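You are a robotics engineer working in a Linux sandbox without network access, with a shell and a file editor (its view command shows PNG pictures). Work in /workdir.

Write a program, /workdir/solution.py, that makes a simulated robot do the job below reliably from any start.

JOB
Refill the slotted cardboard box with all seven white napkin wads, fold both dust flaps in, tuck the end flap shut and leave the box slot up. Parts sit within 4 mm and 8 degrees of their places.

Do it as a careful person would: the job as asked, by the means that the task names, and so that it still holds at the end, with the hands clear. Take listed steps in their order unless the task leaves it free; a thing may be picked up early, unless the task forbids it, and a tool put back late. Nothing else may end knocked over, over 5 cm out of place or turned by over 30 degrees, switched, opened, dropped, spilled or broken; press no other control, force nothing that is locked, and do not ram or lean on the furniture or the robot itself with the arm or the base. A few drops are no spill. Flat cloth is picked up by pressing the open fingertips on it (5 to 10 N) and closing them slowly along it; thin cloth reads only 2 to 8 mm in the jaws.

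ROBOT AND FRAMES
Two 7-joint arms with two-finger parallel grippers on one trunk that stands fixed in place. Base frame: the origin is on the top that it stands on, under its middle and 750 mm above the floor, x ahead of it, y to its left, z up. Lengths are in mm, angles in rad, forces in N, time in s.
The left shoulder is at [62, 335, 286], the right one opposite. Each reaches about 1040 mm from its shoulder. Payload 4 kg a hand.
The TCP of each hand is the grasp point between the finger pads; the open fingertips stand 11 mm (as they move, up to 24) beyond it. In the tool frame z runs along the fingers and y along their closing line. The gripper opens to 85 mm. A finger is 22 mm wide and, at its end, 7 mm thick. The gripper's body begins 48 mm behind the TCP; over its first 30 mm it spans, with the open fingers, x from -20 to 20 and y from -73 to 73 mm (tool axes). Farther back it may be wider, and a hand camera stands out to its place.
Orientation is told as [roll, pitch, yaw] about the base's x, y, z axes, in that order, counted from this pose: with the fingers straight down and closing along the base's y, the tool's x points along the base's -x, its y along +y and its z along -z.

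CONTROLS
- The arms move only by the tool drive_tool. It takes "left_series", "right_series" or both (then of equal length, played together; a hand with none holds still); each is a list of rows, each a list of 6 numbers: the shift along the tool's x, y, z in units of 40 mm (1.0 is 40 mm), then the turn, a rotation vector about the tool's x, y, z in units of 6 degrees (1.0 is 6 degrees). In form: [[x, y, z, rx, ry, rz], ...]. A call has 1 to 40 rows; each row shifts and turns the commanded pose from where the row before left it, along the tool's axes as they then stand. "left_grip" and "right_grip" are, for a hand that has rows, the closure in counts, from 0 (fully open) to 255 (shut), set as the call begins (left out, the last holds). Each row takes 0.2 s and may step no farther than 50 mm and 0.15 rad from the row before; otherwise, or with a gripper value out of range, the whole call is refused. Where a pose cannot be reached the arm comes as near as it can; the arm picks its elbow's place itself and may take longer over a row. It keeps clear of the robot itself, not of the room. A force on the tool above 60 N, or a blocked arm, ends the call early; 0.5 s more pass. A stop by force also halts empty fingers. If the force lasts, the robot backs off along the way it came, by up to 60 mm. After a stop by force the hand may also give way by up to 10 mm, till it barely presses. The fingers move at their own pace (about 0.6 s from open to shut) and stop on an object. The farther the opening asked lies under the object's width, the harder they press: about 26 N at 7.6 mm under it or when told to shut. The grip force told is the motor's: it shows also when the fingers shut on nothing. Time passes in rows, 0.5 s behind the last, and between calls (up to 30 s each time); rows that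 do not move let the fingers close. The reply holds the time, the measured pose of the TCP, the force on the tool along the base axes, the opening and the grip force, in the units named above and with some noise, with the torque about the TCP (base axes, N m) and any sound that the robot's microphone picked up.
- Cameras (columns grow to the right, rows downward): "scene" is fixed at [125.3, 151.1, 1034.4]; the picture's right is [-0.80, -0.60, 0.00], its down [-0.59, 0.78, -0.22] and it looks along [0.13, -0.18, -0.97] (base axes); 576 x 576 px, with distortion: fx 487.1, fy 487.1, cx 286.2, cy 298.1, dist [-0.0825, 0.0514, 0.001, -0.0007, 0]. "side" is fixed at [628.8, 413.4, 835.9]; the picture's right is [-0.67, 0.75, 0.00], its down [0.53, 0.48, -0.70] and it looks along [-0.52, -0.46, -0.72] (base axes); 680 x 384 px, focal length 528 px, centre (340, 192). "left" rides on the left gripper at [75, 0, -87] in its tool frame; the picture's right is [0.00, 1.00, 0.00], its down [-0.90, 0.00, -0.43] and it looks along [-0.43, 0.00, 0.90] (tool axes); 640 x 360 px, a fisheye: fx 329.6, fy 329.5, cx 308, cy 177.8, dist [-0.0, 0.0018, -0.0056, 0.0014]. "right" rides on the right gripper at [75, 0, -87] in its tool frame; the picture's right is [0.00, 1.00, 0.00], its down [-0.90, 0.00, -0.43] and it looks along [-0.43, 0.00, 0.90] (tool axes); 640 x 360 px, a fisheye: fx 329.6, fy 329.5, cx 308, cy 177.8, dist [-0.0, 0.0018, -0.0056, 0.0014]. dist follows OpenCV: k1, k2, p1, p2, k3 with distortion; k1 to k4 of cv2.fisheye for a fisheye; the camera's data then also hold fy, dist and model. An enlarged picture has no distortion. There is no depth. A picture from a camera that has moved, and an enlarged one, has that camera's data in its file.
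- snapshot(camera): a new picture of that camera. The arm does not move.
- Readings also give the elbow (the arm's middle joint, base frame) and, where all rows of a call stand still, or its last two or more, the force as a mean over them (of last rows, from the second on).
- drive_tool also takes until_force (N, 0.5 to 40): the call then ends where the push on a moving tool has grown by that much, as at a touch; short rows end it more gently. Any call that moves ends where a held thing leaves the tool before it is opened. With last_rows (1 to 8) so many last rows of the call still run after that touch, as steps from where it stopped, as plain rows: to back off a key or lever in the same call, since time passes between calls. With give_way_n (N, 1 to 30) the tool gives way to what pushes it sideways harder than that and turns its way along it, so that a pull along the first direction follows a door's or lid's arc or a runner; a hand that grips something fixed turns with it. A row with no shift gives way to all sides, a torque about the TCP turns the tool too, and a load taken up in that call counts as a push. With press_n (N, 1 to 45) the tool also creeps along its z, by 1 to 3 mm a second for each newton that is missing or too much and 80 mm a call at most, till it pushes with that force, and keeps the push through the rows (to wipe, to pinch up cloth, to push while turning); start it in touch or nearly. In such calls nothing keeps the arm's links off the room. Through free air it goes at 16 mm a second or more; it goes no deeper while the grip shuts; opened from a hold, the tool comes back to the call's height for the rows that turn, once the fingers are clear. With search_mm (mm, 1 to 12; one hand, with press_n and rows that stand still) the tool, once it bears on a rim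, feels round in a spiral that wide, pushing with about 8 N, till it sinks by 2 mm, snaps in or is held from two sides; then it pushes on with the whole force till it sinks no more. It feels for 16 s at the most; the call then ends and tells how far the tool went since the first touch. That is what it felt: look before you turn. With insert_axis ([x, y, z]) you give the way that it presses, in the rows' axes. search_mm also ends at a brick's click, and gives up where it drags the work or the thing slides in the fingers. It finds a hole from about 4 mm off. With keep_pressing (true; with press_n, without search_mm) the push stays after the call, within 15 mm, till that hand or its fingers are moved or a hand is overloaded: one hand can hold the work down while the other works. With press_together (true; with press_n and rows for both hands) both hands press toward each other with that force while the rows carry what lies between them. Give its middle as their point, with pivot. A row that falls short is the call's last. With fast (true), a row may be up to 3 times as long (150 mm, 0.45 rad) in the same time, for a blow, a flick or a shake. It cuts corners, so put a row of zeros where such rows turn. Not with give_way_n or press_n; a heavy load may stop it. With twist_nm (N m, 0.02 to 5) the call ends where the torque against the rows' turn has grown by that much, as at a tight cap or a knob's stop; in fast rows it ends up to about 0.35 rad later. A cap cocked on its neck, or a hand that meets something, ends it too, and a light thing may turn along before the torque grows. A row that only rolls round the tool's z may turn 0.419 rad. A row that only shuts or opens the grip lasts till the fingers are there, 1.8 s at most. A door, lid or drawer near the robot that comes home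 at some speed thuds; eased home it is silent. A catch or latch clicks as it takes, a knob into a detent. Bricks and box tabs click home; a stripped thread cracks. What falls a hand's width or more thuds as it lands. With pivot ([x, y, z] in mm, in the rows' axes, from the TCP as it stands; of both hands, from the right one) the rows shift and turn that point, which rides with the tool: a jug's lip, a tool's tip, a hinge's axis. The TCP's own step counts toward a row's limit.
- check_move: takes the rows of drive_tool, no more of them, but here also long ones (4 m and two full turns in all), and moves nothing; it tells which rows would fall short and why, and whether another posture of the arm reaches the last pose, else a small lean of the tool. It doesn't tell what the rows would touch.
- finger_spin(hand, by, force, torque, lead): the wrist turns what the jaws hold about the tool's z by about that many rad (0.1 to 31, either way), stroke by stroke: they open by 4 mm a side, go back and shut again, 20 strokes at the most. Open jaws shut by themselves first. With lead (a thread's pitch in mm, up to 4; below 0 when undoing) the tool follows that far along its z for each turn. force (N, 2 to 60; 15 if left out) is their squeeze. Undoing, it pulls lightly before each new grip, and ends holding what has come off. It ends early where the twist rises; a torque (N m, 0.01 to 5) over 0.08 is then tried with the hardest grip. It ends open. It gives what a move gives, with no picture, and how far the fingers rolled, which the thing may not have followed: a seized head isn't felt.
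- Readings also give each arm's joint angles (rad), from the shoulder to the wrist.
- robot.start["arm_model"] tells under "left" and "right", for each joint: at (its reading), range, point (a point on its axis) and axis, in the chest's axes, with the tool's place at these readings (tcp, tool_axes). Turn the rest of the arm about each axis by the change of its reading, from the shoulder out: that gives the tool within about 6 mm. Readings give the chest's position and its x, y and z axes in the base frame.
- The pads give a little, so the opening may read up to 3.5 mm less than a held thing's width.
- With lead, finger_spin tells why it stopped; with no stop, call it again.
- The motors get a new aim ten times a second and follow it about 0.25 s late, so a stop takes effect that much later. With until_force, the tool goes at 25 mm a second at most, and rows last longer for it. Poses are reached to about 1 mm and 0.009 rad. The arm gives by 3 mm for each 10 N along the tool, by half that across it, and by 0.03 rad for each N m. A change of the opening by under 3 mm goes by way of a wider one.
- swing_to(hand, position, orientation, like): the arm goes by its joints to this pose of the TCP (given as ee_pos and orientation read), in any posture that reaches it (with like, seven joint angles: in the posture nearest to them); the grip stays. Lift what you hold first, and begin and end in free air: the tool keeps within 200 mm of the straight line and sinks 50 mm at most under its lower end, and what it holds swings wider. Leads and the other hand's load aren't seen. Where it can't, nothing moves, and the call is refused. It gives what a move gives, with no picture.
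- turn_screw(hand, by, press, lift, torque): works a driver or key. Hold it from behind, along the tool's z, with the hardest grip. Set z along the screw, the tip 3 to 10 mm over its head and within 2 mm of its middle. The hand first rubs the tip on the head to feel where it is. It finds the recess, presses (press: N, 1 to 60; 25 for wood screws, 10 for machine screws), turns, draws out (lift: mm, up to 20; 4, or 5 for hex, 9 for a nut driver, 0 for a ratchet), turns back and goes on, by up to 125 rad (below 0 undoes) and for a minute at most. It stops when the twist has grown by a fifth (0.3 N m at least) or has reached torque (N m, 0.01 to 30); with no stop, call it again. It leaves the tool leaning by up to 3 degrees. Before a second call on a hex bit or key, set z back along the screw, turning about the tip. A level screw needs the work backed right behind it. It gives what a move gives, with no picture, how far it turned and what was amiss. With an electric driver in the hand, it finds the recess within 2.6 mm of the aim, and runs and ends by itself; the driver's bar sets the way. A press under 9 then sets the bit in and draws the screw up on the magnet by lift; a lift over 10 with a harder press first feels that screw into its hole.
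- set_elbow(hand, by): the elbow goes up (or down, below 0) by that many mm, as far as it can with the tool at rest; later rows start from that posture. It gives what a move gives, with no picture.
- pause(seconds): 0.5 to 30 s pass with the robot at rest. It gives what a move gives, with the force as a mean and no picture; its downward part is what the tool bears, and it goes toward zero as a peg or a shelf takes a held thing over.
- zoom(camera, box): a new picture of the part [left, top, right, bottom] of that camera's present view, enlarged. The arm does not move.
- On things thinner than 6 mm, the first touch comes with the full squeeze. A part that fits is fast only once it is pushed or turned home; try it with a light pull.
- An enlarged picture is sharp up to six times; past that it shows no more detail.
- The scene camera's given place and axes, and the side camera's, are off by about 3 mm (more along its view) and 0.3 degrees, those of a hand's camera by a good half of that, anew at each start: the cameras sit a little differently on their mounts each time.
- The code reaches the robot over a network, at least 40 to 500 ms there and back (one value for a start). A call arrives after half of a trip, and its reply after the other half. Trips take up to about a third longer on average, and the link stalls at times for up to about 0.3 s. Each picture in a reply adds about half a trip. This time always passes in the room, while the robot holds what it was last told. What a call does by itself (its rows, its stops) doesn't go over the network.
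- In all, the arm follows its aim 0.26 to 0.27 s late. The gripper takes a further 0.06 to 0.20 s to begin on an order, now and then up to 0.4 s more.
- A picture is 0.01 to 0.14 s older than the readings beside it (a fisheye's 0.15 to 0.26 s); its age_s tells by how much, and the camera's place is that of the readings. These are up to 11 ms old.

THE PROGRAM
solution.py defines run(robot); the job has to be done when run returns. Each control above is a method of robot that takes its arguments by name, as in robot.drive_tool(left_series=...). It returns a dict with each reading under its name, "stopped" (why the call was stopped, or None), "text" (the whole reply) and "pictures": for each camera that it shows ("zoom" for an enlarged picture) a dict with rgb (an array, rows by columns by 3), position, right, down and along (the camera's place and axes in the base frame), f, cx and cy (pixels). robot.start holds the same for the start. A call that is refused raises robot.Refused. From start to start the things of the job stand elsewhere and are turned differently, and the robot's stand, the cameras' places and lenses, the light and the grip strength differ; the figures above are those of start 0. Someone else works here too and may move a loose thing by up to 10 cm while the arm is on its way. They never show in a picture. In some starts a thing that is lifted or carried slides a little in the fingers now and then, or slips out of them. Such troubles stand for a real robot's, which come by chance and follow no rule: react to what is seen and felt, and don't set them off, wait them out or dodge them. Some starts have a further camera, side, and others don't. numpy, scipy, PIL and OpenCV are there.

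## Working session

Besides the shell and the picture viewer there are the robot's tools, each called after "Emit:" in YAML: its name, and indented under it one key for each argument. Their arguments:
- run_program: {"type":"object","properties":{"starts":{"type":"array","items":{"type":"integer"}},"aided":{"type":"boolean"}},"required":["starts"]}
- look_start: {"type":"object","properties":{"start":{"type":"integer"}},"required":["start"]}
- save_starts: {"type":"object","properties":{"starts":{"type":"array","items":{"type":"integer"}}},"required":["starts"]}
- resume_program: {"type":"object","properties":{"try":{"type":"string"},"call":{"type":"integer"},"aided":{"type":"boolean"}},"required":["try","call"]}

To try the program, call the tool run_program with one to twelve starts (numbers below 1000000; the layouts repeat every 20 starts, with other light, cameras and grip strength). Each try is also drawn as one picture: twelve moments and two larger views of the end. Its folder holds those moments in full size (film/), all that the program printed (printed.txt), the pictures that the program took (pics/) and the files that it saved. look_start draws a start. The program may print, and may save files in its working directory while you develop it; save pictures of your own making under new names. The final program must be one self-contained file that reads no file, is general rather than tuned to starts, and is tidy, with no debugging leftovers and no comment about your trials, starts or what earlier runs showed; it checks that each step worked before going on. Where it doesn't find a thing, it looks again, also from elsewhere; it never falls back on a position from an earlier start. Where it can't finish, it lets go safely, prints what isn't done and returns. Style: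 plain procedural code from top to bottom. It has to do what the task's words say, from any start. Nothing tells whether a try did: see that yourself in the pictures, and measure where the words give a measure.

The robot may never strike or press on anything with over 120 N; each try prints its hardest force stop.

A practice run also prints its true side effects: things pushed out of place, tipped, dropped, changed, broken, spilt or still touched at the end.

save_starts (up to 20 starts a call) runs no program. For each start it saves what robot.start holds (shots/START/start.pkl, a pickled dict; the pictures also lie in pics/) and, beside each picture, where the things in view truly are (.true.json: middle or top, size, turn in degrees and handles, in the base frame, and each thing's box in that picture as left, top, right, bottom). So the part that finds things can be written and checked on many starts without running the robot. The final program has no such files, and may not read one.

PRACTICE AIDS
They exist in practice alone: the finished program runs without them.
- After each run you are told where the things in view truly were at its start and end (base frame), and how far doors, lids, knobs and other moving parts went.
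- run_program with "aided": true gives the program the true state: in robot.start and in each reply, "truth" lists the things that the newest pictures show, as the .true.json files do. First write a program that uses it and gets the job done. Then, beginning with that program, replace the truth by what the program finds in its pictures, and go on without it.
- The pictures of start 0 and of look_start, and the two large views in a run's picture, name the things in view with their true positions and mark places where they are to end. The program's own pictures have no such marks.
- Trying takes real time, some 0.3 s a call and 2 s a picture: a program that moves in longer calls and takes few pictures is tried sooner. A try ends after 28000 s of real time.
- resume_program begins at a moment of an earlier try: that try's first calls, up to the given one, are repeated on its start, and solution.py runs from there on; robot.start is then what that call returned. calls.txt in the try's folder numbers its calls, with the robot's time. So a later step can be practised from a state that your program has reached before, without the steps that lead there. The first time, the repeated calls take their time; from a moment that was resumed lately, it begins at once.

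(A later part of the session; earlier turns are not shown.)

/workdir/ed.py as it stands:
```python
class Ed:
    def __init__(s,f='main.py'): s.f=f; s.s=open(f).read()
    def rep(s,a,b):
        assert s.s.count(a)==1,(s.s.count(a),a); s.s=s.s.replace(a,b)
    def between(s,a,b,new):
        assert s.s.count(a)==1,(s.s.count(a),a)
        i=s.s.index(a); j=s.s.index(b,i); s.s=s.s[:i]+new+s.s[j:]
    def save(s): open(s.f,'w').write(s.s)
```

Emit:
run_program:
  starts: [2,3,4,6,7,8]
  aided: true

```text
start 2: the program ran to its end; ended at 142 s after 64 calls; force stops 0; side effects: napkin box is still touched; picture: runs/060_start2/film.png
truly, at the start (base frame, mm): slotted cardboard box middle [180.0, 80.0, 41.0], turned 88.0 degrees; white napkin wad middle [394.0, -223.0, 61.0], turned 86.0 degrees; white napkin wad middle [352.0, -220.0, 61.0], turned 86.0 degrees; white napkin wad middle [310.0, -217.0, 61.0], turned 86.0 degrees; white napkin wad middle [268.0, -214.0, 61.0], turned 86.0 degrees; white napkin wad middle [226.0, -211.0, 61.0], turned 86.0 degrees; white napkin wad middle [185.0, -208.0, 61.0], turned 86.0 degrees; white napkin wad middle [143.0, -205.0, 61.0], turned 86.0 degrees; front dust flap middle [243.0, -28.0, 39.0], turned to 111.0 degrees (shut 0.0, open 120.0); tuck tab middle [174.0, -78.0, 46.0], turned to 45.0 degrees (shut 0.0, open 80.0)
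truly, at the end (base frame, mm): slotted cardboard box middle [282.0, 227.0, 104.0], turned 53.0 degrees; white napkin wad middle [394.0, -223.0, 61.0], turned 86.0 degrees; white napkin wad middle [352.0, -220.0, 61.0], turned 86.0 degrees; white napkin wad middle [310.0, -217.0, 61.0], turned 86.0 degrees; white napkin wad middle [268.0, -214.0, 61.0], turned 86.0 degrees; white napkin wad middle [226.0, -211.0, 61.0], turned 86.0 degrees; white napkin wad middle [185.0, -208.0, 61.0], turned 86.0 degrees; white napkin wad middle [143.0, -205.0, 61.0], turned 86.0 degrees; tuck tab middle [267.0, 208.0, 191.0], turned to 3.1 degrees (shut 0.0, open 80.0); box end flap middle [247.0, 181.0, 173.0], turned to -0.0 degrees (shut 0.0, open 90.0); rear dust flap middle [212.0, 207.0, 169.0], turned to 1.5 degrees (shut 0.0, open 120.0); front dust flap middle [281.0, 154.0, 170.0], turned to 1.5 degrees (shut 0.0, open 120.0); artificial rose bunch middle [-157.0, 195.0, 129.0], turned 90.0 degrees
truly, parts that move: front dust flap turns from 0 (shut) to 120 (open) degrees: 111 at the start, 1.5 to 111 on the way, 1.5 at the end; tuck tab turns from 0 (shut) to 80 (open) degrees: 45 at the start, -16.1 to 80 on the way, 3.1 at the end; box end flap turns from 0 (shut) to 90 (open) degrees: 61.4 at the start, -0 to 75 on the way, -0 at the end; rear dust flap turns from 0 (shut) to 120 (open) degrees: 111.1 at the start, 1.5 to 111.1 on the way, 1.5 at the end

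start 3: the program ran to its end; ended at 145 s after 65 calls; force stops 0; side effects: napkin box is still touched; picture: runs/060_start3/film.png
truly, at the start (base frame, mm): slotted cardboard box middle [230.0, 80.0, 41.0], turned 88.0 degrees; white napkin wad middle [455.0, -184.0, 61.0], turned 87.0 degrees; white napkin wad middle [413.0, -181.0, 61.0], turned 87.0 degrees; white napkin wad middle [371.0, -179.0, 61.0], turned 87.0 degrees; white napkin wad middle [329.0, -177.0, 61.0], turned 87.0 degrees; white napkin wad middle [287.0, -175.0, 61.0], turned 87.0 degrees; white napkin wad middle [245.0, -173.0, 61.0], turned 87.0 degrees; white napkin wad middle [204.0, -170.0, 61.0], turned 87.0 degrees; front dust flap middle [293.0, -28.0, 39.0], turned to 111.0 degrees (shut 0.0, open 120.0); wooden peg rack middle [329.0, -177.0, 28.0], turned 87.0 degrees; tuck tab middle [224.0, -79.0, 46.0], turned to 45.0 degrees (shut 0.0, open 80.0); box end flap middle [225.0, -44.0, 20.0], turned to 61.4 degrees (shut 0.0, open 90.0); rear dust flap middle [159.0, -23.0, 39.0], turned to 111.1 degrees (shut 0.0, open 120.0)
truly, at the end (base frame, mm): slotted cardboard box middle [284.0, 227.0, 104.0], turned 53.0 degrees; white napkin wad middle [455.0, -184.0, 61.0], turned 87.0 degrees; white napkin wad middle [413.0, -181.0, 61.0], turned 87.0 degrees; white napkin wad middle [371.0, -179.0, 61.0], turned 87.0 degrees; white napkin wad middle [329.0, -177.0, 61.0], turned 87.0 degrees; white napkin wad middle [287.0, -175.0, 61.0], turned 87.0 degrees; white napkin wad middle [245.0, -173.0, 61.0], turned 87.0 degrees; white napkin wad middle [204.0, -170.0, 61.0], turned 87.0 degrees; tuck tab middle [270.0, 208.0, 191.0], turned to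 3.1 degrees (shut 0.0, open 80.0); box end flap middle [249.0, 181.0, 174.0], turned to -0.0 degrees (shut 0.0, open 90.0); rear dust flap middle [214.0, 207.0, 171.0], turned to 1.5 degrees (shut 0.0, open 120.0); front dust flap middle [284.0, 154.0, 170.0], turned to 1.5 degrees (shut 0.0, open 120.0); artificial rose bunch middle [-106.0, 195.0, 129.0], turned 90.0 degrees; marker pen middle [83.0, 653.0, 9.0], turned 70.0 degrees
truly, parts that move: front dust flap turns from 0 (shut) to 120 (open) degrees: 111 at the start, 1.5 to 111 on the way, 1.5 at the end; tuck tab turns from 0 (shut) to 80 (open) degrees: 45 at the start, -10.1 to 49.1 on the way, 3.1 at the end; box end flap turns from 0 (shut) to 90 (open) degrees: 61.4 at the start, -0 to 75 on the way, -0 at the end; rear dust flap turns from 0 (shut) to 120 (open) degrees: 111.1 at the start, -0.2 to 111.1 on the way, 1.5 at the end

start 4: the program ran to its end; ended at 142 s after 64 calls; force stops 0; side effects: napkin box is still touched; picture: runs/060_start4/film.png
truly, at the start (base frame, mm): slotted cardboard box middle [180.0, 80.0, 41.0], turned 88.0 degrees; white napkin wad middle [399.0, -204.0, 61.0], turned 89.0 degrees; white napkin wad middle [357.0, -203.0, 61.0], turned 89.0 degrees; white napkin wad middle [315.0, -203.0, 61.0], turned 89.0 degrees; white napkin wad middle [273.0, -202.0, 61.0], turned 89.0 degrees; white napkin wad middle [231.0, -201.0, 61.0], turned 89.0 degrees; white napkin wad middle [189.0, -201.0, 61.0], turned 89.0 degrees; white napkin wad middle [147.0, -200.0, 61.0], turned 89.0 degrees; front dust flap middle [243.0, -28.0, 39.0], turned to 111.0 degrees (shut 0.0, open 120.0); wooden peg rack middle [273.0, -202.0, 28.0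], turned 89.0 degrees; tuck tab middle [174.0, -78.0, 46.0], turned to 45.0 degrees (shut 0.0, open 80.0)
truly, at the end (base frame, mm): slotted cardboard box middle [280.0, 229.0, 106.0], turned 53.0 degrees; white napkin wad middle [399.0, -204.0, 61.0], turned 89.0 degrees; white napkin wad middle [357.0, -203.0, 61.0], turned 89.0 degrees; white napkin wad middle [315.0, -203.0, 61.0], turned 89.0 degrees; white napkin wad middle [273.0, -202.0, 61.0], turned 89.0 degrees; white napkin wad middle [231.0, -201.0, 61.0], turned 89.0 degrees; white napkin wad middle [189.0, -201.0, 61.0], turned 89.0 degrees; white napkin wad middle [147.0, -200.0, 61.0], turned 89.0 degrees; tuck tab middle [267.0, 211.0, 194.0], turned to 3.1 degrees (shut 0.0, open 80.0); box end flap middle [246.0, 184.0, 176.0], turned to -0.0 degrees (shut 0.0, open 90.0); front dust flap middle [280.0, 157.0, 173.0], turned to 1.5 degrees (shut 0.0, open 120.0); rear dust flap middle [211.0, 210.0, 173.0], turned to 1.5 degrees (shut 0.0, open 120.0); artificial rose bunch middle [-157.0, 195.0, 129.0], turned 90.0 degrees
truly, parts that move: front dust flap turns from 0 (shut) to 120 (open) degrees: 111 at the start, -3 to 111 on the way, 1.5 at the end; tuck tab turns from 0 (shut) to 80 (open) degrees: 45 at the start, -20.3 to 80 on the way, 3.1 at the end; box end flap turns from 0 (shut) to 90 (open) degrees: 61.4 at the start, -0 to 75 on the way, -0 at the end; rear dust flap turns from 0 (shut) to 120 (open) degrees: 111.1 at the start, -0.8 to 111.1 on the way, 1.5 at the end

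start 6: the program ran to its end; ended at 107 s after 50 calls; force stops 0; side effects: napkin box is still touched; picture: runs/060_start6/film.png
truly, at the start (base frame, mm): slotted cardboard box middle [230.0, 30.0, 41.0], turned 88.0 degrees; white napkin wad middle [437.0, -290.0, 61.0], turned 85.0 degrees; white napkin wad middle [395.0, -287.0, 61.0], turned 85.0 degrees; white napkin wad middle [353.0, -283.0, 61.0], turned 85.0 degrees; white napkin wad middle [311.0, -280.0, 61.0], turned 85.0 degrees; white napkin wad middle [269.0, -276.0, 61.0], turned 85.0 degrees; white napkin wad middle [227.0, -272.0, 61.0], turned 85.0 degrees; white napkin wad middle [185.0, -269.0, 61.0], turned 85.0 degrees; wooden peg rack middle [311.0, -280.0, 28.0], turned 85.0 degrees; front dust flap middle [294.0, -78.0, 39.0], turned to 111.0 degrees (shut 0.0, open 120.0); tuck tab middle [224.0, -128.0, 46.0], turned to 45.0 degrees (shut 0.0, open 80.0); box end flap middle [226.0, -94.0, 20.0], turned to 61.4 degrees (shut 0.0, open 90.0)
truly, at the end (base frame, mm): slotted cardboard box middle [282.0, 228.0, 105.0], turned 54.0 degrees; white napkin wad middle [437.0, -290.0, 61.0], turned 85.0 degrees; white napkin wad middle [395.0, -287.0, 61.0], turned 85.0 degrees; white napkin wad middle [353.0, -283.0, 61.0], turned 85.0 degrees; white napkin wad middle [311.0, -280.0, 61.0], turned 85.0 degrees; white napkin wad middle [269.0, -276.0, 61.0], turned 85.0 degrees; white napkin wad middle [227.0, -272.0, 61.0], turned 85.0 degrees; white napkin wad middle [185.0, -269.0, 61.0], turned 85.0 degrees; tuck tab middle [268.0, 209.0, 192.0], turned to 3.1 degrees (shut 0.0, open 80.0); box end flap middle [248.0, 181.0, 174.0], turned to -0.0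 degrees (shut 0.0, open 90.0); front dust flap middle [282.0, 155.0, 171.0], turned to 1.5 degrees (shut 0.0, open 120.0); rear dust flap middle [213.0, 207.0, 172.0], turned to 1.5 degrees (shut 0.0, open 120.0); marker pen middle [82.0, 603.0, 9.0], turned 70.0 degrees; artificial rose bunch middle [-106.0, 145.0, 129.0], turned 90.0 degrees
truly, parts that move: front dust flap turns from 0 (shut) to 120 (open) degrees: 111 at the start, 1.5 to 111 on the way, 1.5 at the end; tuck tab turns from 0 (shut) to 80 (open) degrees: 45 at the start, -1.7 to 45 on the way, 3.1 at the end; box end flap turns from 0 (shut) to 90 (open) degrees: 61.4 at the start, -0 to 75 on the way, -0 at the end; rear dust flap turns from 0 (shut) to 120 (open) degrees: 111.1 at the start, -4.4 to 111.1 on the way, 1.5 at the end

start 7: the program ran to its end; ended at 150 s after 66 calls; force stops 0; side effects: napkin box is still touched; picture: runs/060_start7/film.png
truly, at the start (base frame, mm): slotted cardboard box middle [230.0, 80.0, 41.0], turned 88.0 degrees; white napkin wad middle [457.0, -179.0, 61.0], turned 97.0 degrees; white napkin wad middle [416.0, -184.0, 61.0], turned 97.0 degrees; white napkin wad middle [374.0, -189.0, 61.0], turned 97.0 degrees; white napkin wad middle [332.0, -193.0, 61.0], turned 97.0 degrees; white napkin wad middle [291.0, -198.0, 61.0], turned 97.0 degrees; white napkin wad middle [249.0, -203.0, 61.0], turned 97.0 degrees; white napkin wad middle [207.0, -208.0, 61.0], turned 97.0 degrees; front dust flap middle [293.0, -28.0, 39.0], turned to 111.0 degrees (shut 0.0, open 120.0); wooden peg rack middle [332.0, -193.0, 28.0], turned 97.0 degrees; tuck tab middle [224.0, -78.0, 46.0], turned to 45.0 degrees (shut 0.0,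 open 80.0); box end flap middle [226.0, -44.0, 20.0], turned to 61.4 degrees (shut 0.0, open 90.0); rear dust flap middle [159.0, -23.0, 39.0], turned to 111.1 degrees (shut 0.0, open 120.0)
truly, at the end (base frame, mm): slotted cardboard box middle [281.0, 227.0, 103.0], turned 53.0 degrees; white napkin wad middle [457.0, -179.0, 61.0], turned 97.0 degrees; white napkin wad middle [416.0, -184.0, 61.0], turned 97.0 degrees; white napkin wad middle [374.0, -189.0, 61.0], turned 97.0 degrees; white napkin wad middle [332.0, -193.0, 61.0], turned 97.0 degrees; white napkin wad middle [291.0, -198.0, 61.0], turned 97.0 degrees; white napkin wad middle [249.0, -203.0, 61.0], turned 97.0 degrees; white napkin wad middle [207.0, -208.0, 61.0], turned 97.0 degrees; tuck tab middle [267.0, 209.0, 191.0], turned to 3.1 degrees (shut 0.0, open 80.0); box end flap middle [246.0, 181.0, 173.0], turned to -0.0 degrees (shut 0.0, open 90.0); front dust flap middle [281.0, 155.0, 170.0], turned to 1.5 degrees (shut 0.0, open 120.0); rear dust flap middle [211.0, 207.0, 170.0], turned to 1.5 degrees (shut 0.0, open 120.0); artificial rose bunch middle [-107.0, 195.0, 129.0], turned 90.0 degrees; marker pen middle [82.0, 653.0, 9.0], turned 70.0 degrees
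truly, parts that move: front dust flap turns from 0 (shut) to 120 (open) degrees: 111 at the start, 0.2 to 111 on the way, 1.5 at the end; tuck tab turns from 0 (shut) to 80 (open) degrees: 45 at the start, -14.8 to 47.7 on the way, 3.1 at the end; box end flap turns from 0 (shut) to 90 (open) degrees: 61.4 at the start, -0 to 74.9 on the way, -0 at the end; rear dust flap turns from 0 (shut) to 120 (open) degrees: 111.1 at the start, 1.5 to 111.1 on the way, 1.5 at the end

start 8: the program ran to its end; ended at 146 s after 65 calls; force stops 0; side effects: napkin box is still touched; picture: runs/060_start8/film.png
truly, at the start (base frame, mm): slotted cardboard box middle [180.0, 80.0, 41.0], turned 88.0 degrees; white napkin wad middle [401.0, -240.0, 61.0], turned 80.0 degrees; white napkin wad middle [360.0, -233.0, 61.0], turned 80.0 degrees; white napkin wad middle [318.0, -226.0, 61.0], turned 80.0 degrees; white napkin wad middle [277.0, -219.0, 61.0], turned 80.0 degrees; white napkin wad middle [236.0, -212.0, 61.0], turned 80.0 degrees; white napkin wad middle [194.0, -205.0, 61.0], turned 80.0 degrees; white napkin wad middle [153.0, -198.0, 61.0], turned 80.0 degrees; wooden peg rack middle [277.0, -219.0, 28.0], turned 80.0 degrees; front dust flap middle [243.0, -28.0, 39.0], turned to 111.0 degrees (shut 0.0, open 120.0)
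truly, at the end (base frame, mm): slotted cardboard box middle [280.0, 229.0, 104.0], turned 53.0 degrees; white napkin wad middle [401.0, -240.0, 61.0], turned 80.0 degrees; white napkin wad middle [360.0, -233.0, 61.0], turned 80.0 degrees; white napkin wad middle [318.0, -226.0, 61.0], turned 80.0 degrees; white napkin wad middle [277.0, -219.0, 61.0], turned 80.0 degrees; white napkin wad middle [236.0, -212.0, 61.0], turned 80.0 degrees; white napkin wad middle [194.0, -205.0, 61.0], turned 80.0 degrees; white napkin wad middle [153.0, -198.0, 61.0], turned 80.0 degrees; tuck tab middle [267.0, 211.0, 192.0], turned to 3.1 degrees (shut 0.0, open 80.0); box end flap middle [246.0, 184.0, 174.0], turned to -0.0 degrees (shut 0.0, open 90.0); front dust flap middle [281.0, 157.0, 171.0], turned to 1.5 degrees (shut 0.0, open 120.0); rear dust flap middle [211.0, 210.0, 171.0], turned to 1.5 degrees (shut 0.0, open 120.0); artificial rose bunch middle [-157.0, 195.0, 129.0], turned 90.0 degrees
truly, parts that move: front dust flap turns from 0 (shut) to 120 (open) degrees: 111 at the start, 1.5 to 111 on the way, 1.5 at the end; box end flap turns from 0 (shut) to 90 (open) degrees: 61.4 at the start, -0 to 75.1 on the way, -0 at the end; tuck tab turns from 0 (shut) to 80 (open) degrees: 45 at the start, -16.6 to 46.8 on the way, 3.1 at the end; rear dust flap turns from 0 (shut) to 120 (open) degrees: 111.1 at the start, 1.5 to 111.1 on the way, 1.5 at the end
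```

```bash
cd /workdir && for s in 2 3 4 6 7 8; do echo == $s; cut -c1-130 runs/060_start$s/log.txt | grep -e forced -e seam -e retry; done; python3 - <<'E'
from ed import Ed
e=Ed()
e.rep("endless if those are not seen so.","infinite if the strip ends in white.")
e.save()
E
sed -i 's/; infinite if the strip ends in white\./; infinite if there is no such seam./' main.py
grep -n -A1 'def seam_width' main.py; awk 'length>120' main.py; cp main.py main_v10.py; cp main.py solution.py; python3 -c "import solution"; python3 -m pyflakes solution.py 2>&1 | head
```

```text
== 2
 82 forced 5.5
106 #49 seam_width 26.5 bo 13 fr 5 re 5 tu 43
117 retry bo 45 fr 17 re 17 tu 45 c [ 0.4 -0.2  0.3] hinge [ 0.5 -0.1  0.2]
142 #64 seam_width 8.0 bo -0 fr 2 re 2 tu 3
== 3
 88 forced -7
111 #50 seam_width 23.0 bo 7 fr 4 re 4 tu 46
121 retry bo 44 fr 16 re 16 tu 45 c [0.3 0.6 1.1] hinge [1.4 0.5 0.9]
145 #65 seam_width 7.0 bo -0 fr 2 re 2 tu 3
== 4
 80 forced 5.5
106 #49 seam_width 23.5 bo 6 fr 3 re 3 tu 45
116 retry bo 44 fr 16 re 16 tu 45 c [ 0.4 -2.1  0.5] hinge [ 0.9 -1.   0.4]
141 #64 seam_width 7.5 bo -0 fr 2 re 2 tu 3
== 6
 84 forced -7
107 #50 seam_width 6.5 bo -0 fr 2 re 2 tu 3
== 7
 89 forced -7
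114 #51 seam_width 23.0 bo 7 fr 4 re 4 tu 46
125 retry bo 44 fr 16 re 16 tu 45 c [-0.4 -1.   0.5] hinge [-0.3 -1.5  0. ]
150 #66 seam_width 7.0 bo -0 fr 2 re 2 tu 3
== 8
 88 forced -7
111 #50 seam_width 22.0 bo 10 fr 4 re 4 tu 47
122 retry bo 44 fr 16 re 16 tu 45 c [-0.3 -1.3  0.2] hinge [ 0.4 -0.6 -0.8]
146 #65 seam_width 7.0 bo -0 fr 2 re 2 tu 3
548:def seam_width(picture, box):
549-    """How much white card shows between the dark top and the dark end flap; infinite if there is no such seam."""
python3.13: No module named pyflakes
```

Emit:
run_program:
  starts: [120,121,122,123,124,125,126,127,138,139]

```text
start 120: the program ran to its end; ended at 413 s after 199 calls; force stops 0; side effects: none; picture: runs/061_start120/film.png
truly, at the start (base frame, mm): slotted cardboard box middle [180.0, 81.0, 41.0], turned 88.0 degrees; white napkin wad middle [388.0, -145.0, 61.0], turned 92.0 degrees; white napkin wad middle [346.0, -147.0, 61.0], turned 92.0 degrees; white napkin wad middle [304.0, -148.0, 61.0], turned 92.0 degrees; white napkin wad middle [262.0, -149.0, 61.0], turned 92.0 degrees; white napkin wad middle [220.0, -156.0, 61.0], turned 91.0 degrees; white napkin wad middle [178.0, -153.0, 61.0], turned 92.0 degrees; white napkin wad middle [136.0, -152.0, 61.0], turned 92.0 degrees; wooden peg rack middle [262.0, -149.0, 28.0], turned 92.0 degrees; front dust flap middle [244.0, -27.0, 39.0], turned to 111.6 degrees (shut 0.0, open 120.0); tuck tab middle [175.0, -77.0, 47.0], turned to 41.9 degrees (shut 0.0, open 80.0); box end flap middle [176.0, -43.0, 21.0], turned to 60.5 degrees (shut 0.0, open 90.0)
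truly, at the end (base frame, mm): slotted cardboard box middle [181.0, 84.0, 41.0], turned 88.0 degrees; white napkin wad middle [188.0, 97.0, 6.0], turned -92.0 degrees; white napkin wad middle [188.0, 97.0, 15.0], turned -92.0 degrees; white napkin wad middle [173.0, 97.0, 23.0], turned -92.0 degrees; white napkin wad middle [176.0, 97.0, 31.0], turned -92.0 degrees; white napkin wad middle [182.0, 97.0, 40.0], turned -92.0 degrees; white napkin wad middle [186.0, 97.0, 48.0], turned -92.0 degrees; white napkin wad middle [188.0, 97.0, 57.0], turned -92.0 degrees; tuck tab middle [178.0, 2.0, 79.0], turned to 3.1 degrees (shut 0.0, open 80.0); box end flap middle [178.0, -6.0, 42.0], turned to -0.0 degrees (shut 0.0, open 90.0); front dust flap middle [222.0, -6.0, 39.0], turned to 1.5 degrees (shut 0.0, open 120.0); rear dust flap middle [134.0, -3.0, 39.0], turned to 1.5 degrees (shut 0.0, open 120.0); wooden peg rack middle [264.0, -149.0, 28.0], turned 93.0 degrees; artificial rose bunch middle [-157.0, 195.0, 129.0], turned 90.0 degrees; flower pot middle [-178.0, 172.0, 40.0], turned 102.0 degrees
truly, parts that move: front dust flap turns from 0 (shut) to 120 (open) degrees: 111.6 at the start, 1 to 111.7 on the way, 1.5 at the end; tuck tab turns from 0 (shut) to 80 (open) degrees: 41.9 at the start, -13.3 to 44.9 on the way, 3.1 at the end; box end flap turns from 0 (shut) to 90 (open) degrees: 60.5 at the start, -0 to 75 on the way, -0 at the end; rear dust flap turns from 0 (shut) to 120 (open) degrees: 111.7 at the start, 0.9 to 111.7 on the way, 1.5 at the end
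The box is filled, shut and lies slot up.

start 121: the program ran to its end; ended at 438 s after 206 calls; force stops 0; side effects: none; picture: runs/061_start121/film.png
truly, at the start (base frame, mm): slotted cardboard box middle [180.0, 80.0, 41.0], turned 88.0 degrees; white napkin wad middle [402.0, -305.0, 61.0], turned 77.0 degrees; white napkin wad middle [361.0, -295.0, 61.0], turned 77.0 degrees; white napkin wad middle [320.0, -286.0, 61.0], turned 77.0 degrees; white napkin wad middle [279.0, -276.0, 61.0], turned 77.0 degrees; white napkin wad middle [238.0, -267.0, 61.0], turned 77.0 degrees; white napkin wad middle [197.0, -257.0, 61.0], turned 77.0 degrees; white napkin wad middle [156.0, -248.0, 61.0], turned 77.0 degrees; front dust flap middle [243.0, -28.0, 39.0], turned to 111.0 degrees (shut 0.0, open 120.0); wooden peg rack middle [279.0, -276.0, 28.0], turned 77.0 degrees; tuck tab middle [174.0, -78.0, 46.0], turned to 45.0 degrees (shut 0.0, open 80.0)
truly, at the end (base frame, mm): slotted cardboard box middle [180.0, 82.0, 41.0], turned 88.0 degrees; white napkin wad middle [173.0, 95.0, 6.0], turned -92.0 degrees; white napkin wad middle [184.0, 95.0, 15.0], turned -92.0 degrees; white napkin wad middle [189.0, 95.0, 23.0], turned -92.0 degrees; white napkin wad middle [186.0, 95.0, 31.0], turned -92.0 degrees; white napkin wad middle [183.0, 95.0, 40.0], turned -92.0 degrees; white napkin wad middle [189.0, 95.0, 48.0], turned -92.0 degrees; white napkin wad middle [188.0, 95.0, 57.0], turned -92.0 degrees; tuck tab middle [178.0, 0.0, 79.0], turned to 3.1 degrees (shut 0.0, open 80.0); box end flap middle [177.0, -9.0, 42.0], turned to -0.0 degrees (shut 0.0, open 90.0); front dust flap middle [221.0, -8.0, 39.0], turned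 to 1.5 degrees (shut 0.0, open 120.0); rear dust flap middle [134.0, -5.0, 39.0], turned to 1.5 degrees (shut 0.0, open 120.0); wooden peg rack middle [284.0, -277.0, 28.0], turned 78.0 degrees; artificial rose bunch middle [-157.0, 195.0, 129.0], turned 90.0 degrees; flower pot middle [-178.0, 172.0, 40.0], turned 102.0 degrees
truly, parts that move: front dust flap turns from 0 (shut) to 120 (open) degrees: 111 at the start, 1.5 to 111 on the way, 1.5 at the end; tuck tab turns from 0 (shut) to 80 (open) degrees: 45 at the start, -12.3 to 45 on the way, 3.1 at the end; box end flap turns from 0 (shut) to 90 (open) degrees: 61.4 at the start, -0 to 75 on the way, -0 at the end; rear dust flap turns from 0 (shut) to 120 (open) degrees: 111.1 at the start, 1.3 to 111.1 on the way, 1.5 at the end
The box is filled, shut and lies slot up.

start 122: the program crashed; ended at 79 s after 40 calls; force stops 0; side effects: napkin box is still touched; picture: runs/061_start122/film.png
truly, at the start (base frame, mm): slotted cardboard box middle [180.0, 80.0, 41.0], turned 88.0 degrees; white napkin wad middle [394.0, -223.0, 61.0], turned 86.0 degrees; white napkin wad middle [352.0, -220.0, 61.0], turned 86.0 degrees; white napkin wad middle [310.0, -217.0, 61.0], turned 86.0 degrees; white napkin wad middle [268.0, -214.0, 61.0], turned 86.0 degrees; white napkin wad middle [226.0, -211.0, 61.0], turned 86.0 degrees; white napkin wad middle [185.0, -208.0, 61.0], turned 86.0 degrees; white napkin wad middle [143.0, -205.0, 61.0], turned 86.0 degrees; front dust flap middle [243.0, -28.0, 39.0], turned to 111.0 degrees (shut 0.0, open 120.0); wooden peg rack middle [268.0, -214.0, 28.0], turned 86.0 degrees; tuck tab middle [174.0, -78.0, 46.0], turned to 45.0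 degrees (shut 0.0, open 80.0)
truly, at the end (base frame, mm): slotted cardboard box middle [281.0, 229.0, 103.0], turned 54.0 degrees; white napkin wad middle [394.0, -223.0, 61.0], turned 86.0 degrees; white napkin wad middle [352.0, -220.0, 61.0], turned 86.0 degrees; white napkin wad middle [310.0, -217.0, 61.0], turned 86.0 degrees; white napkin wad middle [268.0, -214.0, 61.0], turned 86.0 degrees; white napkin wad middle [226.0, -211.0, 61.0], turned 86.0 degrees; white napkin wad middle [185.0, -208.0, 61.0], turned 86.0 degrees; white napkin wad middle [143.0, -205.0, 61.0], turned 86.0 degrees; front dust flap middle [294.0, 133.0, 183.0], turned to 109.9 degrees (shut 0.0, open 120.0); rear dust flap middle [186.0, 213.0, 184.0], turned to 109.9 degrees (shut 0.0, open 120.0); box end flap middle [224.0, 151.0, 185.0], turned to 62.6 degrees (shut 0.0, open 90.0); tuck tab middle [222.0, 148.0, 228.0], turned to 44.9 degrees (shut 0.0, open 80.0); wooden peg rack middle [268.0, -214.0, 28.0], turned 86.0 degrees
truly, parts that move: front dust flap turns from 0 (shut) to 120 (open) degrees: 111 at the start, 109.9 to 111 on the way, 109.9 at the end; tuck tab turns from 0 (shut) to 80 (open) degrees: 45 at the start, 44.9 to 45 on the way, 44.9 at the end; box end flap turns from 0 (shut) to 90 (open) degrees: 61.4 at the start, 61.4 to 62.6 on the way, 62.6 at the end; rear dust flap turns from 0 (shut) to 120 (open) degrees: 111.1 at the start, 109.9 to 111.1 on the way, 109.9 at the end
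Traceback (most recent call last):
  File "solution.py", line 1118, in run
    fill_box(robot)
    ~~~~~~~~^^^^^^^
  File "solution.py", line 1009, in fill_box
    grip, released = take_wad(robot, wads), True
                     ~~~~~~~~^^^^^^^^^^^^^
  File "solution.py", line 877, in take_wad
    wads[:], fallen = (wads, []) if wads else survey(robot, attempt)
                                              ~~~~~~^^^^^^^^^^^^^^^^
  File "solution.py", line 697, in survey
    fallen = spot_fallen_wads(pictures)
  File "solution.py", line 510, in spot_fallen_wads
    fits = [fit_flowers(guess, np.vstack(views)) for sights in views for guess in flower_corners(sights)]
                                                                                  ~~~~~~~~~~~~~~^^^^^^^^
  File "solution.py", line 483, in flower_corners
    if 50 < np.linalg.norm(place) < 1000 and np.isfinite(spin).all():
            ~~~~~~~~~~~~~~^^^^^^^
TypeError: unsupported operand type(s) for *: 'NoneType' and 'NoneType'

start 123: the program ran to its end; ended at 474 s after 203 calls; force stops 0; side effects: none; picture: runs/061_start123/film.png
truly, at the start (base frame, mm): slotted cardboard box middle [230.0, 80.0, 41.0], turned 88.0 degrees; white napkin wad middle [455.0, -184.0, 61.0], turned 87.0 degrees; white napkin wad middle [413.0, -181.0, 61.0], turned 87.0 degrees; white napkin wad middle [371.0, -179.0, 61.0], turned 87.0 degrees; white napkin wad middle [329.0, -177.0, 61.0], turned 87.0 degrees; white napkin wad middle [287.0, -175.0, 61.0], turned 87.0 degrees; white napkin wad middle [246.0, -173.0, 61.0], turned 87.0 degrees; white napkin wad middle [204.0, -170.0, 61.0], turned 87.0 degrees; front dust flap middle [293.0, -28.0, 39.0], turned to 111.0 degrees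 (shut 0.0, open 120.0); tuck tab middle [224.0, -78.0, 46.0], turned to 45.0 degrees (shut 0.0, open 80.0); wooden peg rack middle [329.0, -177.0, 28.0], turned 87.0 degrees; box end flap middle [226.0, -44.0, 20.0], turned to 61.4 degrees (shut 0.0, open 90.0); rear dust flap middle [159.0, -23.0, 39.0], turned to 111.1 degrees (shut 0.0, open 120.0)
truly, at the end (base frame, mm): slotted cardboard box middle [229.0, 80.0, 41.0], turned 88.0 degrees; white napkin wad middle [223.0, 93.0, 6.0], turned -92.0 degrees; white napkin wad middle [221.0, 93.0, 15.0], turned -92.0 degrees; white napkin wad middle [224.0, 93.0, 23.0], turned -92.0 degrees; white napkin wad middle [237.0, 92.0, 31.0], turned -92.0 degrees; white napkin wad middle [237.0, 92.0, 40.0], turned -92.0 degrees; white napkin wad middle [232.0, 92.0, 48.0], turned -92.0 degrees; white napkin wad middle [238.0, 92.0, 57.0], turned -92.0 degrees; tuck tab middle [226.0, -3.0, 79.0], turned to 3.1 degrees (shut 0.0, open 80.0); front dust flap middle [270.0, -10.0, 39.0], turned to 1.5 degrees (shut 0.0, open 120.0); box end flap middle [226.0, -11.0, 42.0], turned to -0.0 degrees (shut 0.0, open 90.0); rear dust flap middle [182.0, -7.0, 39.0], turned to 1.5 degrees (shut 0.0, open 120.0); wooden peg rack middle [333.0, -177.0, 28.0], turned 89.0 degrees; artificial rose bunch middle [-107.0, 195.0, 129.0], turned 90.0 degrees; flower pot middle [-128.0, 172.0, 40.0], turned 102.0 degrees
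truly, parts that move: front dust flap turns from 0 (shut) to 120 (open) degrees: 111 at the start, -2.3 to 111 on the way, 1.5 at the end; tuck tab turns from 0 (shut) to 80 (open) degrees: 45 at the start, -17.8 to 45 on the way, 3.1 at the end; box end flap turns from 0 (shut) to 90 (open) degrees: 61.4 at the start, -0 to 75 on the way, -0 at the end; rear dust flap turns from 0 (shut) to 120 (open) degrees: 111.1 at the start, 1.5 to 111.1 on the way, 1.5 at the end
The box is filled, shut and lies slot up.

start 124: the program ran to its end; ended at 466 s after 237 calls; force stops 0; side effects: none; picture: runs/061_start124/film.png
truly, at the start (base frame, mm): slotted cardboard box middle [180.0, 80.0, 41.0], turned 88.0 degrees; white napkin wad middle [399.0, -204.0, 61.0], turned 89.0 degrees; white napkin wad middle [357.0, -203.0, 61.0], turned 89.0 degrees; white napkin wad middle [315.0, -203.0, 61.0], turned 89.0 degrees; white napkin wad middle [273.0, -202.0, 61.0], turned 89.0 degrees; white napkin wad middle [231.0, -201.0, 61.0], turned 89.0 degrees; white napkin wad middle [189.0, -201.0, 61.0], turned 89.0 degrees; white napkin wad middle [147.0, -200.0, 61.0], turned 89.0 degrees; wooden peg rack middle [273.0, -202.0, 28.0], turned 89.0 degrees; front dust flap middle [243.0, -28.0, 39.0], turned to 111.0 degrees (shut 0.0, open 120.0); tuck tab middle [174.0, -79.0, 46.0], turned to 45.0 degrees (shut 0.0, open 80.0); box end flap middle [175.0, -44.0, 20.0], turned to 61.4 degrees (shut 0.0, open 90.0)
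truly, at the end (base frame, mm): slotted cardboard box middle [181.0, 81.0, 41.0], turned 88.0 degrees; white napkin wad middle [179.0, 94.0, 6.0], turned -92.0 degrees; white napkin wad middle [190.0, 94.0, 15.0], turned -92.0 degrees; white napkin wad middle [188.0, 94.0, 23.0], turned -92.0 degrees; white napkin wad middle [190.0, 94.0, 31.0], turned -92.0 degrees; white napkin wad middle [188.0, 94.0, 40.0], turned -92.0 degrees; white napkin wad middle [190.0, 94.0, 48.0], turned -92.0 degrees; white napkin wad middle [187.0, 94.0, 57.0], turned -92.0 degrees; tuck tab middle [178.0, -1.0, 79.0], turned to 3.1 degrees (shut 0.0, open 80.0); box end flap middle [178.0, -9.0, 42.0], turned to -0.0 degrees (shut 0.0, open 90.0); front dust flap middle [222.0, -8.0, 39.0], turned to 1.5 degrees (shut 0.0, open 120.0); rear dust flap middle [134.0, -5.0, 39.0], turned to 1.5 degrees (shut 0.0, open 120.0); wooden peg rack middle [265.0, -201.0, 28.0], turned 91.0 degrees; artificial rose bunch middle [-156.0, 195.0, 129.0], turned 90.0 degrees; flower pot middle [-178.0, 172.0, 40.0], turned 102.0 degrees
truly, parts that move: front dust flap turns from 0 (shut) to 120 (open) degrees: 111 at the start, 1.5 to 111 on the way, 1.5 at the end; tuck tab turns from 0 (shut) to 80 (open) degrees: 45 at the start, -13.6 to 45 on the way, 3.1 at the end; box end flap turns from 0 (shut) to 90 (open) degrees: 61.4 at the start, -0 to 75 on the way, -0 at the end; rear dust flap turns from 0 (shut) to 120 (open) degrees: 111.1 at the start, 1.5 to 111.1 on the way, 1.5 at the end
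The box is filled, shut and lies slot up.

start 125: the program ran to its end; ended at 508 s after 206 calls; force stops 0; side effects: none; picture: runs/061_start125/film.png
truly, at the start (base frame, mm): slotted cardboard box middle [180.0, 80.0, 41.0], turned 88.0 degrees; white napkin wad middle [416.0, -255.0, 61.0], turned 89.0 degrees; white napkin wad middle [374.0, -255.0, 61.0], turned 89.0 degrees; white napkin wad middle [332.0, -254.0, 61.0], turned 89.0 degrees; white napkin wad middle [290.0, -254.0, 61.0], turned 89.0 degrees; white napkin wad middle [248.0, -254.0, 61.0], turned 89.0 degrees; white napkin wad middle [206.0, -253.0, 61.0], turned 89.0 degrees; white napkin wad middle [164.0, -253.0, 61.0], turned 89.0 degrees; wooden peg rack middle [290.0, -254.0, 28.0], turned 89.0 degrees; front dust flap middle [243.0, -28.0, 39.0], turned to 111.0 degrees (shut 0.0, open 120.0); tuck tab middle [174.0, -78.0, 46.0], turned to 45.0 degrees (shut 0.0, open 80.0)
truly, at the end (base frame, mm): slotted cardboard box middle [181.0, 80.0, 41.0], turned 88.0 degrees; white napkin wad middle [187.0, 93.0, 6.0], turned -92.0 degrees; white napkin wad middle [189.0, 93.0, 15.0], turned -92.0 degrees; white napkin wad middle [185.0, 93.0, 23.0], turned -92.0 degrees; white napkin wad middle [184.0, 93.0, 31.0], turned -92.0 degrees; white napkin wad middle [190.0, 93.0, 40.0], turned -92.0 degrees; white napkin wad middle [188.0, 93.0, 48.0], turned -92.0 degrees; white napkin wad middle [190.0, 93.0, 57.0], turned -92.0 degrees; tuck tab middle [177.0, -2.0, 79.0], turned to 3.1 degrees (shut 0.0, open 80.0); box end flap middle [177.0, -10.0, 42.0], turned to -0.0 degrees (shut 0.0, open 90.0); front dust flap middle [221.0, -10.0, 39.0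], turned to 1.5 degrees (shut 0.0, open 120.0); rear dust flap middle [134.0, -6.0, 39.0], turned to 1.5 degrees (shut 0.0, open 120.0); wooden peg rack middle [293.0, -253.0, 28.0], turned 92.0 degrees; artificial rose bunch middle [-157.0, 195.0, 129.0], turned 90.0 degrees; flower pot middle [-178.0, 172.0, 40.0], turned 102.0 degrees
truly, parts that move: front dust flap turns from 0 (shut) to 120 (open) degrees: 111 at the start, -2.1 to 111 on the way, 1.5 at the end; tuck tab turns from 0 (shut) to 80 (open) degrees: 45 at the start, -14.1 to 45 on the way, 3.1 at the end; box end flap turns from 0 (shut) to 90 (open) degrees: 61.4 at the start, -0 to 75 on the way, -0 at the end; rear dust flap turns from 0 (shut) to 120 (open) degrees: 111.1 at the start, 1.5 to 111.1 on the way, 1.5 at the end
The box is filled, shut and lies slot up.

start 126: the program ran to its end; ended at 477 s after 206 calls; force stops 0; side effects: none; picture: runs/061_start126/film.png
truly, at the start (base frame, mm): slotted cardboard box middle [230.0, 30.0, 41.0], turned 88.0 degrees; white napkin wad middle [437.0, -290.0, 61.0], turned 85.0 degrees; white napkin wad middle [395.0, -287.0, 61.0], turned 85.0 degrees; white napkin wad middle [353.0, -283.0, 61.0], turned 85.0 degrees; white napkin wad middle [311.0, -280.0, 61.0], turned 85.0 degrees; white napkin wad middle [269.0, -276.0, 61.0], turned 85.0 degrees; white napkin wad middle [227.0, -272.0, 61.0], turned 85.0 degrees; white napkin wad middle [185.0, -269.0, 61.0], turned 85.0 degrees; front dust flap middle [294.0, -78.0, 39.0], turned to 111.0 degrees (shut 0.0, open 120.0); tuck tab middle [224.0, -128.0, 46.0], turned to 45.0 degrees (shut 0.0, open 80.0); wooden peg rack middle [311.0, -280.0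, 28.0], turned 85.0 degrees; box end flap middle [226.0, -94.0, 20.0], turned to 61.4 degrees (shut 0.0, open 90.0)
truly, at the end (base frame, mm): slotted cardboard box middle [229.0, 31.0, 41.0], turned 88.0 degrees; white napkin wad middle [236.0, 44.0, 6.0], turned -92.0 degrees; white napkin wad middle [225.0, 44.0, 15.0], turned -92.0 degrees; white napkin wad middle [238.0, 44.0, 23.0], turned -92.0 degrees; white napkin wad middle [238.0, 44.0, 31.0], turned -92.0 degrees; white napkin wad middle [224.0, 44.0, 40.0], turned -92.0 degrees; white napkin wad middle [237.0, 44.0, 48.0], turned -92.0 degrees; white napkin wad middle [237.0, 44.0, 57.0], turned -92.0 degrees; tuck tab middle [227.0, -51.0, 79.0], turned to 3.1 degrees (shut 0.0, open 80.0); box end flap middle [226.0, -60.0, 42.0], turned to -0.0 degrees (shut 0.0, open 90.0); front dust flap middle [270.0, -59.0, 39.0], turned to 1.5 degrees (shut 0.0, open 120.0); rear dust flap middle [183.0, -56.0, 39.0], turned to 1.5 degrees (shut 0.0, open 120.0); wooden peg rack middle [318.0, -280.0, 28.0], turned 86.0 degrees; artificial rose bunch middle [-106.0, 145.0, 129.0], turned 90.0 degrees; flower pot middle [-128.0, 122.0, 40.0], turned 102.0 degrees
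truly, parts that move: front dust flap turns from 0 (shut) to 120 (open) degrees: 111 at the start, 0.5 to 111 on the way, 1.5 at the end; tuck tab turns from 0 (shut) to 80 (open) degrees: 45 at the start, -17.2 to 45 on the way, 3.1 at the end; box end flap turns from 0 (shut) to 90 (open) degrees: 61.4 at the start, -0 to 75 on the way, -0 at the end; rear dust flap turns from 0 (shut) to 120 (open) degrees: 111.1 at the start, -1.6 to 111.1 on the way, 1.5 at the end
The box is filled, shut and lies slot up.

start 127: the program ran to its end; ended at 458 s after 200 calls; force stops 0; side effects: none; picture: runs/061_start127/film.png
truly, at the start (base frame, mm): slotted cardboard box middle [230.0, 80.0, 41.0], turned 88.0 degrees; white napkin wad middle [457.0, -179.0, 61.0], turned 97.0 degrees; white napkin wad middle [416.0, -184.0, 61.0], turned 97.0 degrees; white napkin wad middle [374.0, -189.0, 61.0], turned 97.0 degrees; white napkin wad middle [332.0, -194.0, 61.0], turned 97.0 degrees; white napkin wad middle [291.0, -198.0, 61.0], turned 97.0 degrees; white napkin wad middle [249.0, -203.0, 61.0], turned 97.0 degrees; white napkin wad middle [207.0, -208.0, 61.0], turned 97.0 degrees; front dust flap middle [293.0, -28.0, 39.0], turned to 111.0 degrees (shut 0.0, open 120.0); tuck tab middle [224.0, -79.0, 46.0], turned to 45.0 degrees (shut 0.0, open 80.0); box end flap middle [225.0, -44.0, 20.0], turned to 61.4 degrees (shut 0.0, open 90.0); wooden peg rack middle [332.0, -194.0, 28.0], turned 97.0 degrees; rear dust flap middle [159.0, -23.0, 39.0], turned to 111.1 degrees (shut 0.0, open 120.0)
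truly, at the end (base frame, mm): slotted cardboard box middle [230.0, 82.0, 41.0], turned 88.0 degrees; white napkin wad middle [225.0, 95.0, 6.0], turned -92.0 degrees; white napkin wad middle [239.0, 95.0, 15.0], turned -92.0 degrees; white napkin wad middle [229.0, 95.0, 23.0], turned -92.0 degrees; white napkin wad middle [235.0, 95.0, 31.0], turned -92.0 degrees; white napkin wad middle [233.0, 95.0, 40.0], turned -92.0 degrees; white napkin wad middle [239.0, 94.0, 48.0], turned -92.0 degrees; white napkin wad middle [233.0, 95.0, 57.0], turned -92.0 degrees; tuck tab middle [228.0, 0.0, 79.0], turned to 3.1 degrees (shut 0.0, open 80.0); box end flap middle [227.0, -9.0, 42.0], turned to -0.0 degrees (shut 0.0, open 90.0); front dust flap middle [271.0, -8.0, 39.0], turned to 1.5 degrees (shut 0.0, open 120.0); rear dust flap middle [184.0, -5.0, 39.0], turned to 1.5 degrees (shut 0.0, open 120.0); wooden peg rack middle [349.0, -192.0, 28.0], turned 97.0 degrees; artificial rose bunch middle [-106.0, 195.0, 129.0], turned 90.0 degrees; flower pot middle [-128.0, 172.0, 40.0], turned 102.0 degrees
truly, parts that move: front dust flap turns from 0 (shut) to 120 (open) degrees: 111 at the start, -0.1 to 111 on the way, 1.5 at the end; tuck tab turns from 0 (shut) to 80 (open) degrees: 45 at the start, -16.9 to 45 on the way, 3.1 at the end; box end flap turns from 0 (shut) to 90 (open) degrees: 61.4 at the start, -0 to 75 on the way, -0 at the end; rear dust flap turns from 0 (shut) to 120 (open) degrees: 111.1 at the start, 0.2 to 111.1 on the way, 1.5 at the end
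The box is filled, shut and lies slot up.

start 138: the program ran to its end; ended at 498 s after 226 calls; force stops 0; side effects: none; picture: runs/061_start138/film.png
truly, at the start (base frame, mm): slotted cardboard box middle [180.0, 80.0, 41.0], turned 88.0 degrees; white napkin wad middle [396.0, -211.0, 61.0], turned 81.0 degrees; white napkin wad middle [354.0, -204.0, 61.0], turned 81.0 degrees; white napkin wad middle [313.0, -198.0, 61.0], turned 81.0 degrees; white napkin wad middle [271.0, -191.0, 61.0], turned 81.0 degrees; white napkin wad middle [230.0, -185.0, 61.0], turned 81.0 degrees; white napkin wad middle [188.0, -179.0, 61.0], turned 81.0 degrees; white napkin wad middle [147.0, -172.0, 61.0], turned 81.0 degrees; wooden peg rack middle [271.0, -191.0, 28.0], turned 81.0 degrees; tuck tab middle [174.0, -78.0, 46.0], turned to 45.0 degrees (shut 0.0, open 80.0); front dust flap middle [243.0, -28.0, 39.0], turned to 111.0 degrees (shut 0.0, open 120.0); box end flap middle [176.0, -44.0, 20.0], turned to 61.4 degrees (shut 0.0, open 90.0)
truly, at the end (base frame, mm): slotted cardboard box middle [177.0, 84.0, 41.0], turned 88.0 degrees; white napkin wad middle [186.0, 97.0, 6.0], turned -92.0 degrees; white napkin wad middle [174.0, 98.0, 15.0], turned -92.0 degrees; white napkin wad middle [169.0, 98.0, 23.0], turned -92.0 degrees; white napkin wad middle [180.0, 97.0, 31.0], turned -92.0 degrees; white napkin wad middle [183.0, 97.0, 40.0], turned -92.0 degrees; white napkin wad middle [186.0, 97.0, 48.0], turned -92.0 degrees; white napkin wad middle [186.0, 97.0, 57.0], turned -92.0 degrees; tuck tab middle [174.0, 2.0, 79.0], turned to 3.1 degrees (shut 0.0, open 80.0); front dust flap middle [217.0, -6.0, 39.0],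 turned to 1.5 degrees (shut 0.0, open 120.0); box end flap middle [174.0, -6.0, 42.0], turned to -0.0 degrees (shut 0.0, open 90.0); wooden peg rack middle [274.0, -192.0, 28.0], turned 82.0 degrees; artificial rose bunch middle [-157.0, 195.0, 129.0], turned 90.0 degrees; flower pot middle [-178.0, 172.0, 40.0], turned 102.0 degrees
truly, parts that move: tuck tab turns from 0 (shut) to 80 (open) degrees: 45 at the start, -10.9 to 45 on the way, 3.1 at the end; front dust flap turns from 0 (shut) to 120 (open) degrees: 111 at the start, -1 to 130.9 on the way, 1.5 at the end; box end flap turns from 0 (shut) to 90 (open) degrees: 61.4 at the start, -0 to 75 on the way, -0 at the end; rear dust flap turns from 0 (shut) to 120 (open) degrees: 111.1 at the start, -1.5 to 126.4 on the way, 1.5 at the end
The box is filled, shut and lies slot up.

start 139: the program ran to its end; ended at 518 s after 212 calls; force stops 0; side effects: none; picture: runs/061_start139/film.png
truly, at the start (base frame, mm): slotted cardboard box middle [230.0, 30.0, 41.0], turned 88.0 degrees; white napkin wad middle [435.0, -319.0, 61.0], turned 70.0 degrees; white napkin wad middle [395.0, -304.0, 61.0], turned 70.0 degrees; white napkin wad middle [356.0, -290.0, 61.0], turned 70.0 degrees; white napkin wad middle [316.0, -275.0, 61.0], turned 70.0 degrees; white napkin wad middle [277.0, -261.0, 61.0], turned 70.0 degrees; white napkin wad middle [237.0, -247.0, 61.0], turned 70.0 degrees; white napkin wad middle [198.0, -232.0, 61.0], turned 70.0 degrees; front dust flap middle [294.0, -78.0, 39.0], turned to 111.0 degrees (shut 0.0, open 120.0); wooden peg rack middle [316.0, -275.0, 28.0], turned 70.0 degrees; tuck tab middle [224.0, -128.0, 46.0], turned to 45.0 degrees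 (shut 0.0, open 80.0); box end flap middle [226.0, -94.0, 20.0], turned to 61.4 degrees (shut 0.0, open 90.0)
truly, at the end (base frame, mm): slotted cardboard box middle [231.0, 32.0, 41.0], turned 88.0 degrees; white napkin wad middle [240.0, 45.0, 6.0], turned -92.0 degrees; white napkin wad middle [241.0, 45.0, 15.0], turned -92.0 degrees; white napkin wad middle [241.0, 45.0, 23.0], turned -92.0 degrees; white napkin wad middle [239.0, 45.0, 31.0], turned -92.0 degrees; white napkin wad middle [240.0, 45.0, 40.0], turned -92.0 degrees; white napkin wad middle [232.0, 45.0, 48.0], turned -92.0 degrees; white napkin wad middle [239.0, 45.0, 57.0], turned -92.0 degrees; tuck tab middle [229.0, -50.0, 79.0], turned to 3.1 degrees (shut 0.0, open 80.0); front dust flap middle [272.0, -57.0, 39.0], turned to 1.5 degrees (shut 0.0, open 120.0); box end flap middle [228.0, -58.0, 42.0], turned to -0.0 degrees (shut 0.0, open 90.0); rear dust flap middle [185.0, -54.0, 39.0], turned to 1.5 degrees (shut 0.0, open 120.0); wooden peg rack middle [321.0, -277.0, 28.0], turned 71.0 degrees; artificial rose bunch middle [-106.0, 145.0, 129.0], turned 90.0 degrees; flower pot middle [-128.0, 122.0, 40.0], turned 102.0 degrees
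truly, parts that move: front dust flap turns from 0 (shut) to 120 (open) degrees: 111 at the start, 0.3 to 111 on the way, 1.5 at the end; tuck tab turns from 0 (shut) to 80 (open) degrees: 45 at the start, -12.1 to 80 on the way, 3.1 at the end; box end flap turns from 0 (shut) to 90 (open) degrees: 61.4 at the start, -0 to 75 on the way, -0 at the end; rear dust flap turns from 0 (shut) to 120 (open) degrees: 111.1 at the start, -3.8 to 111.1 on the way, 1.5 at the end
The box is filled, shut and lies slot up.
```

```bash
cd /workdir && ls runs/061_start122 runs/061_start122/pics | head -60 && cat runs/061_start122/pics/$(ls runs/061_start122/pics | grep right.json | tail -1)
```

```text
runs/061_start122:
calls.txt
film
film.png
pics
printed.txt
solution.py

runs/061_start122/pics:
000_left.json
000_left.png
000_right.json
000_right.png
000_scene.json
000_scene.png
000_side.json
000_side.png
003_scene.json
003_scene.png
004_side.json
004_side.png
005_left.json
005_left.png
007_left.json
007_left.png
009_left.json
009_left.png
011_left.json
011_left.png
014_left.json
014_left.png
018_left.json
018_left.png
020_left.json
020_left.png
024_left.json
024_left.png
027_left.json
027_left.png
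035_right.json
035_right.png
038_right.json
038_right.png
041_right.json
041_right.png
043_right.json
043_right.png
046_right.json
046_right.png
048_right.json
048_right.png
051_right.json
051_right.png
{"position": [309.6, -143.2, 434.4], "right": [-1.0, 0.0016, -0.0005], "down": [0.0017, 0.9863, -0.1651], "along": [0.0002, -0.1651, -0.9863], "f": 329.6, "cx": 308.0, "cy": 177.8, "fy": 329.5, "dist": [-0.0, 0.0018, -0.0056, 0.0014], "model": "fisheye", "age_s": 0.183}
```

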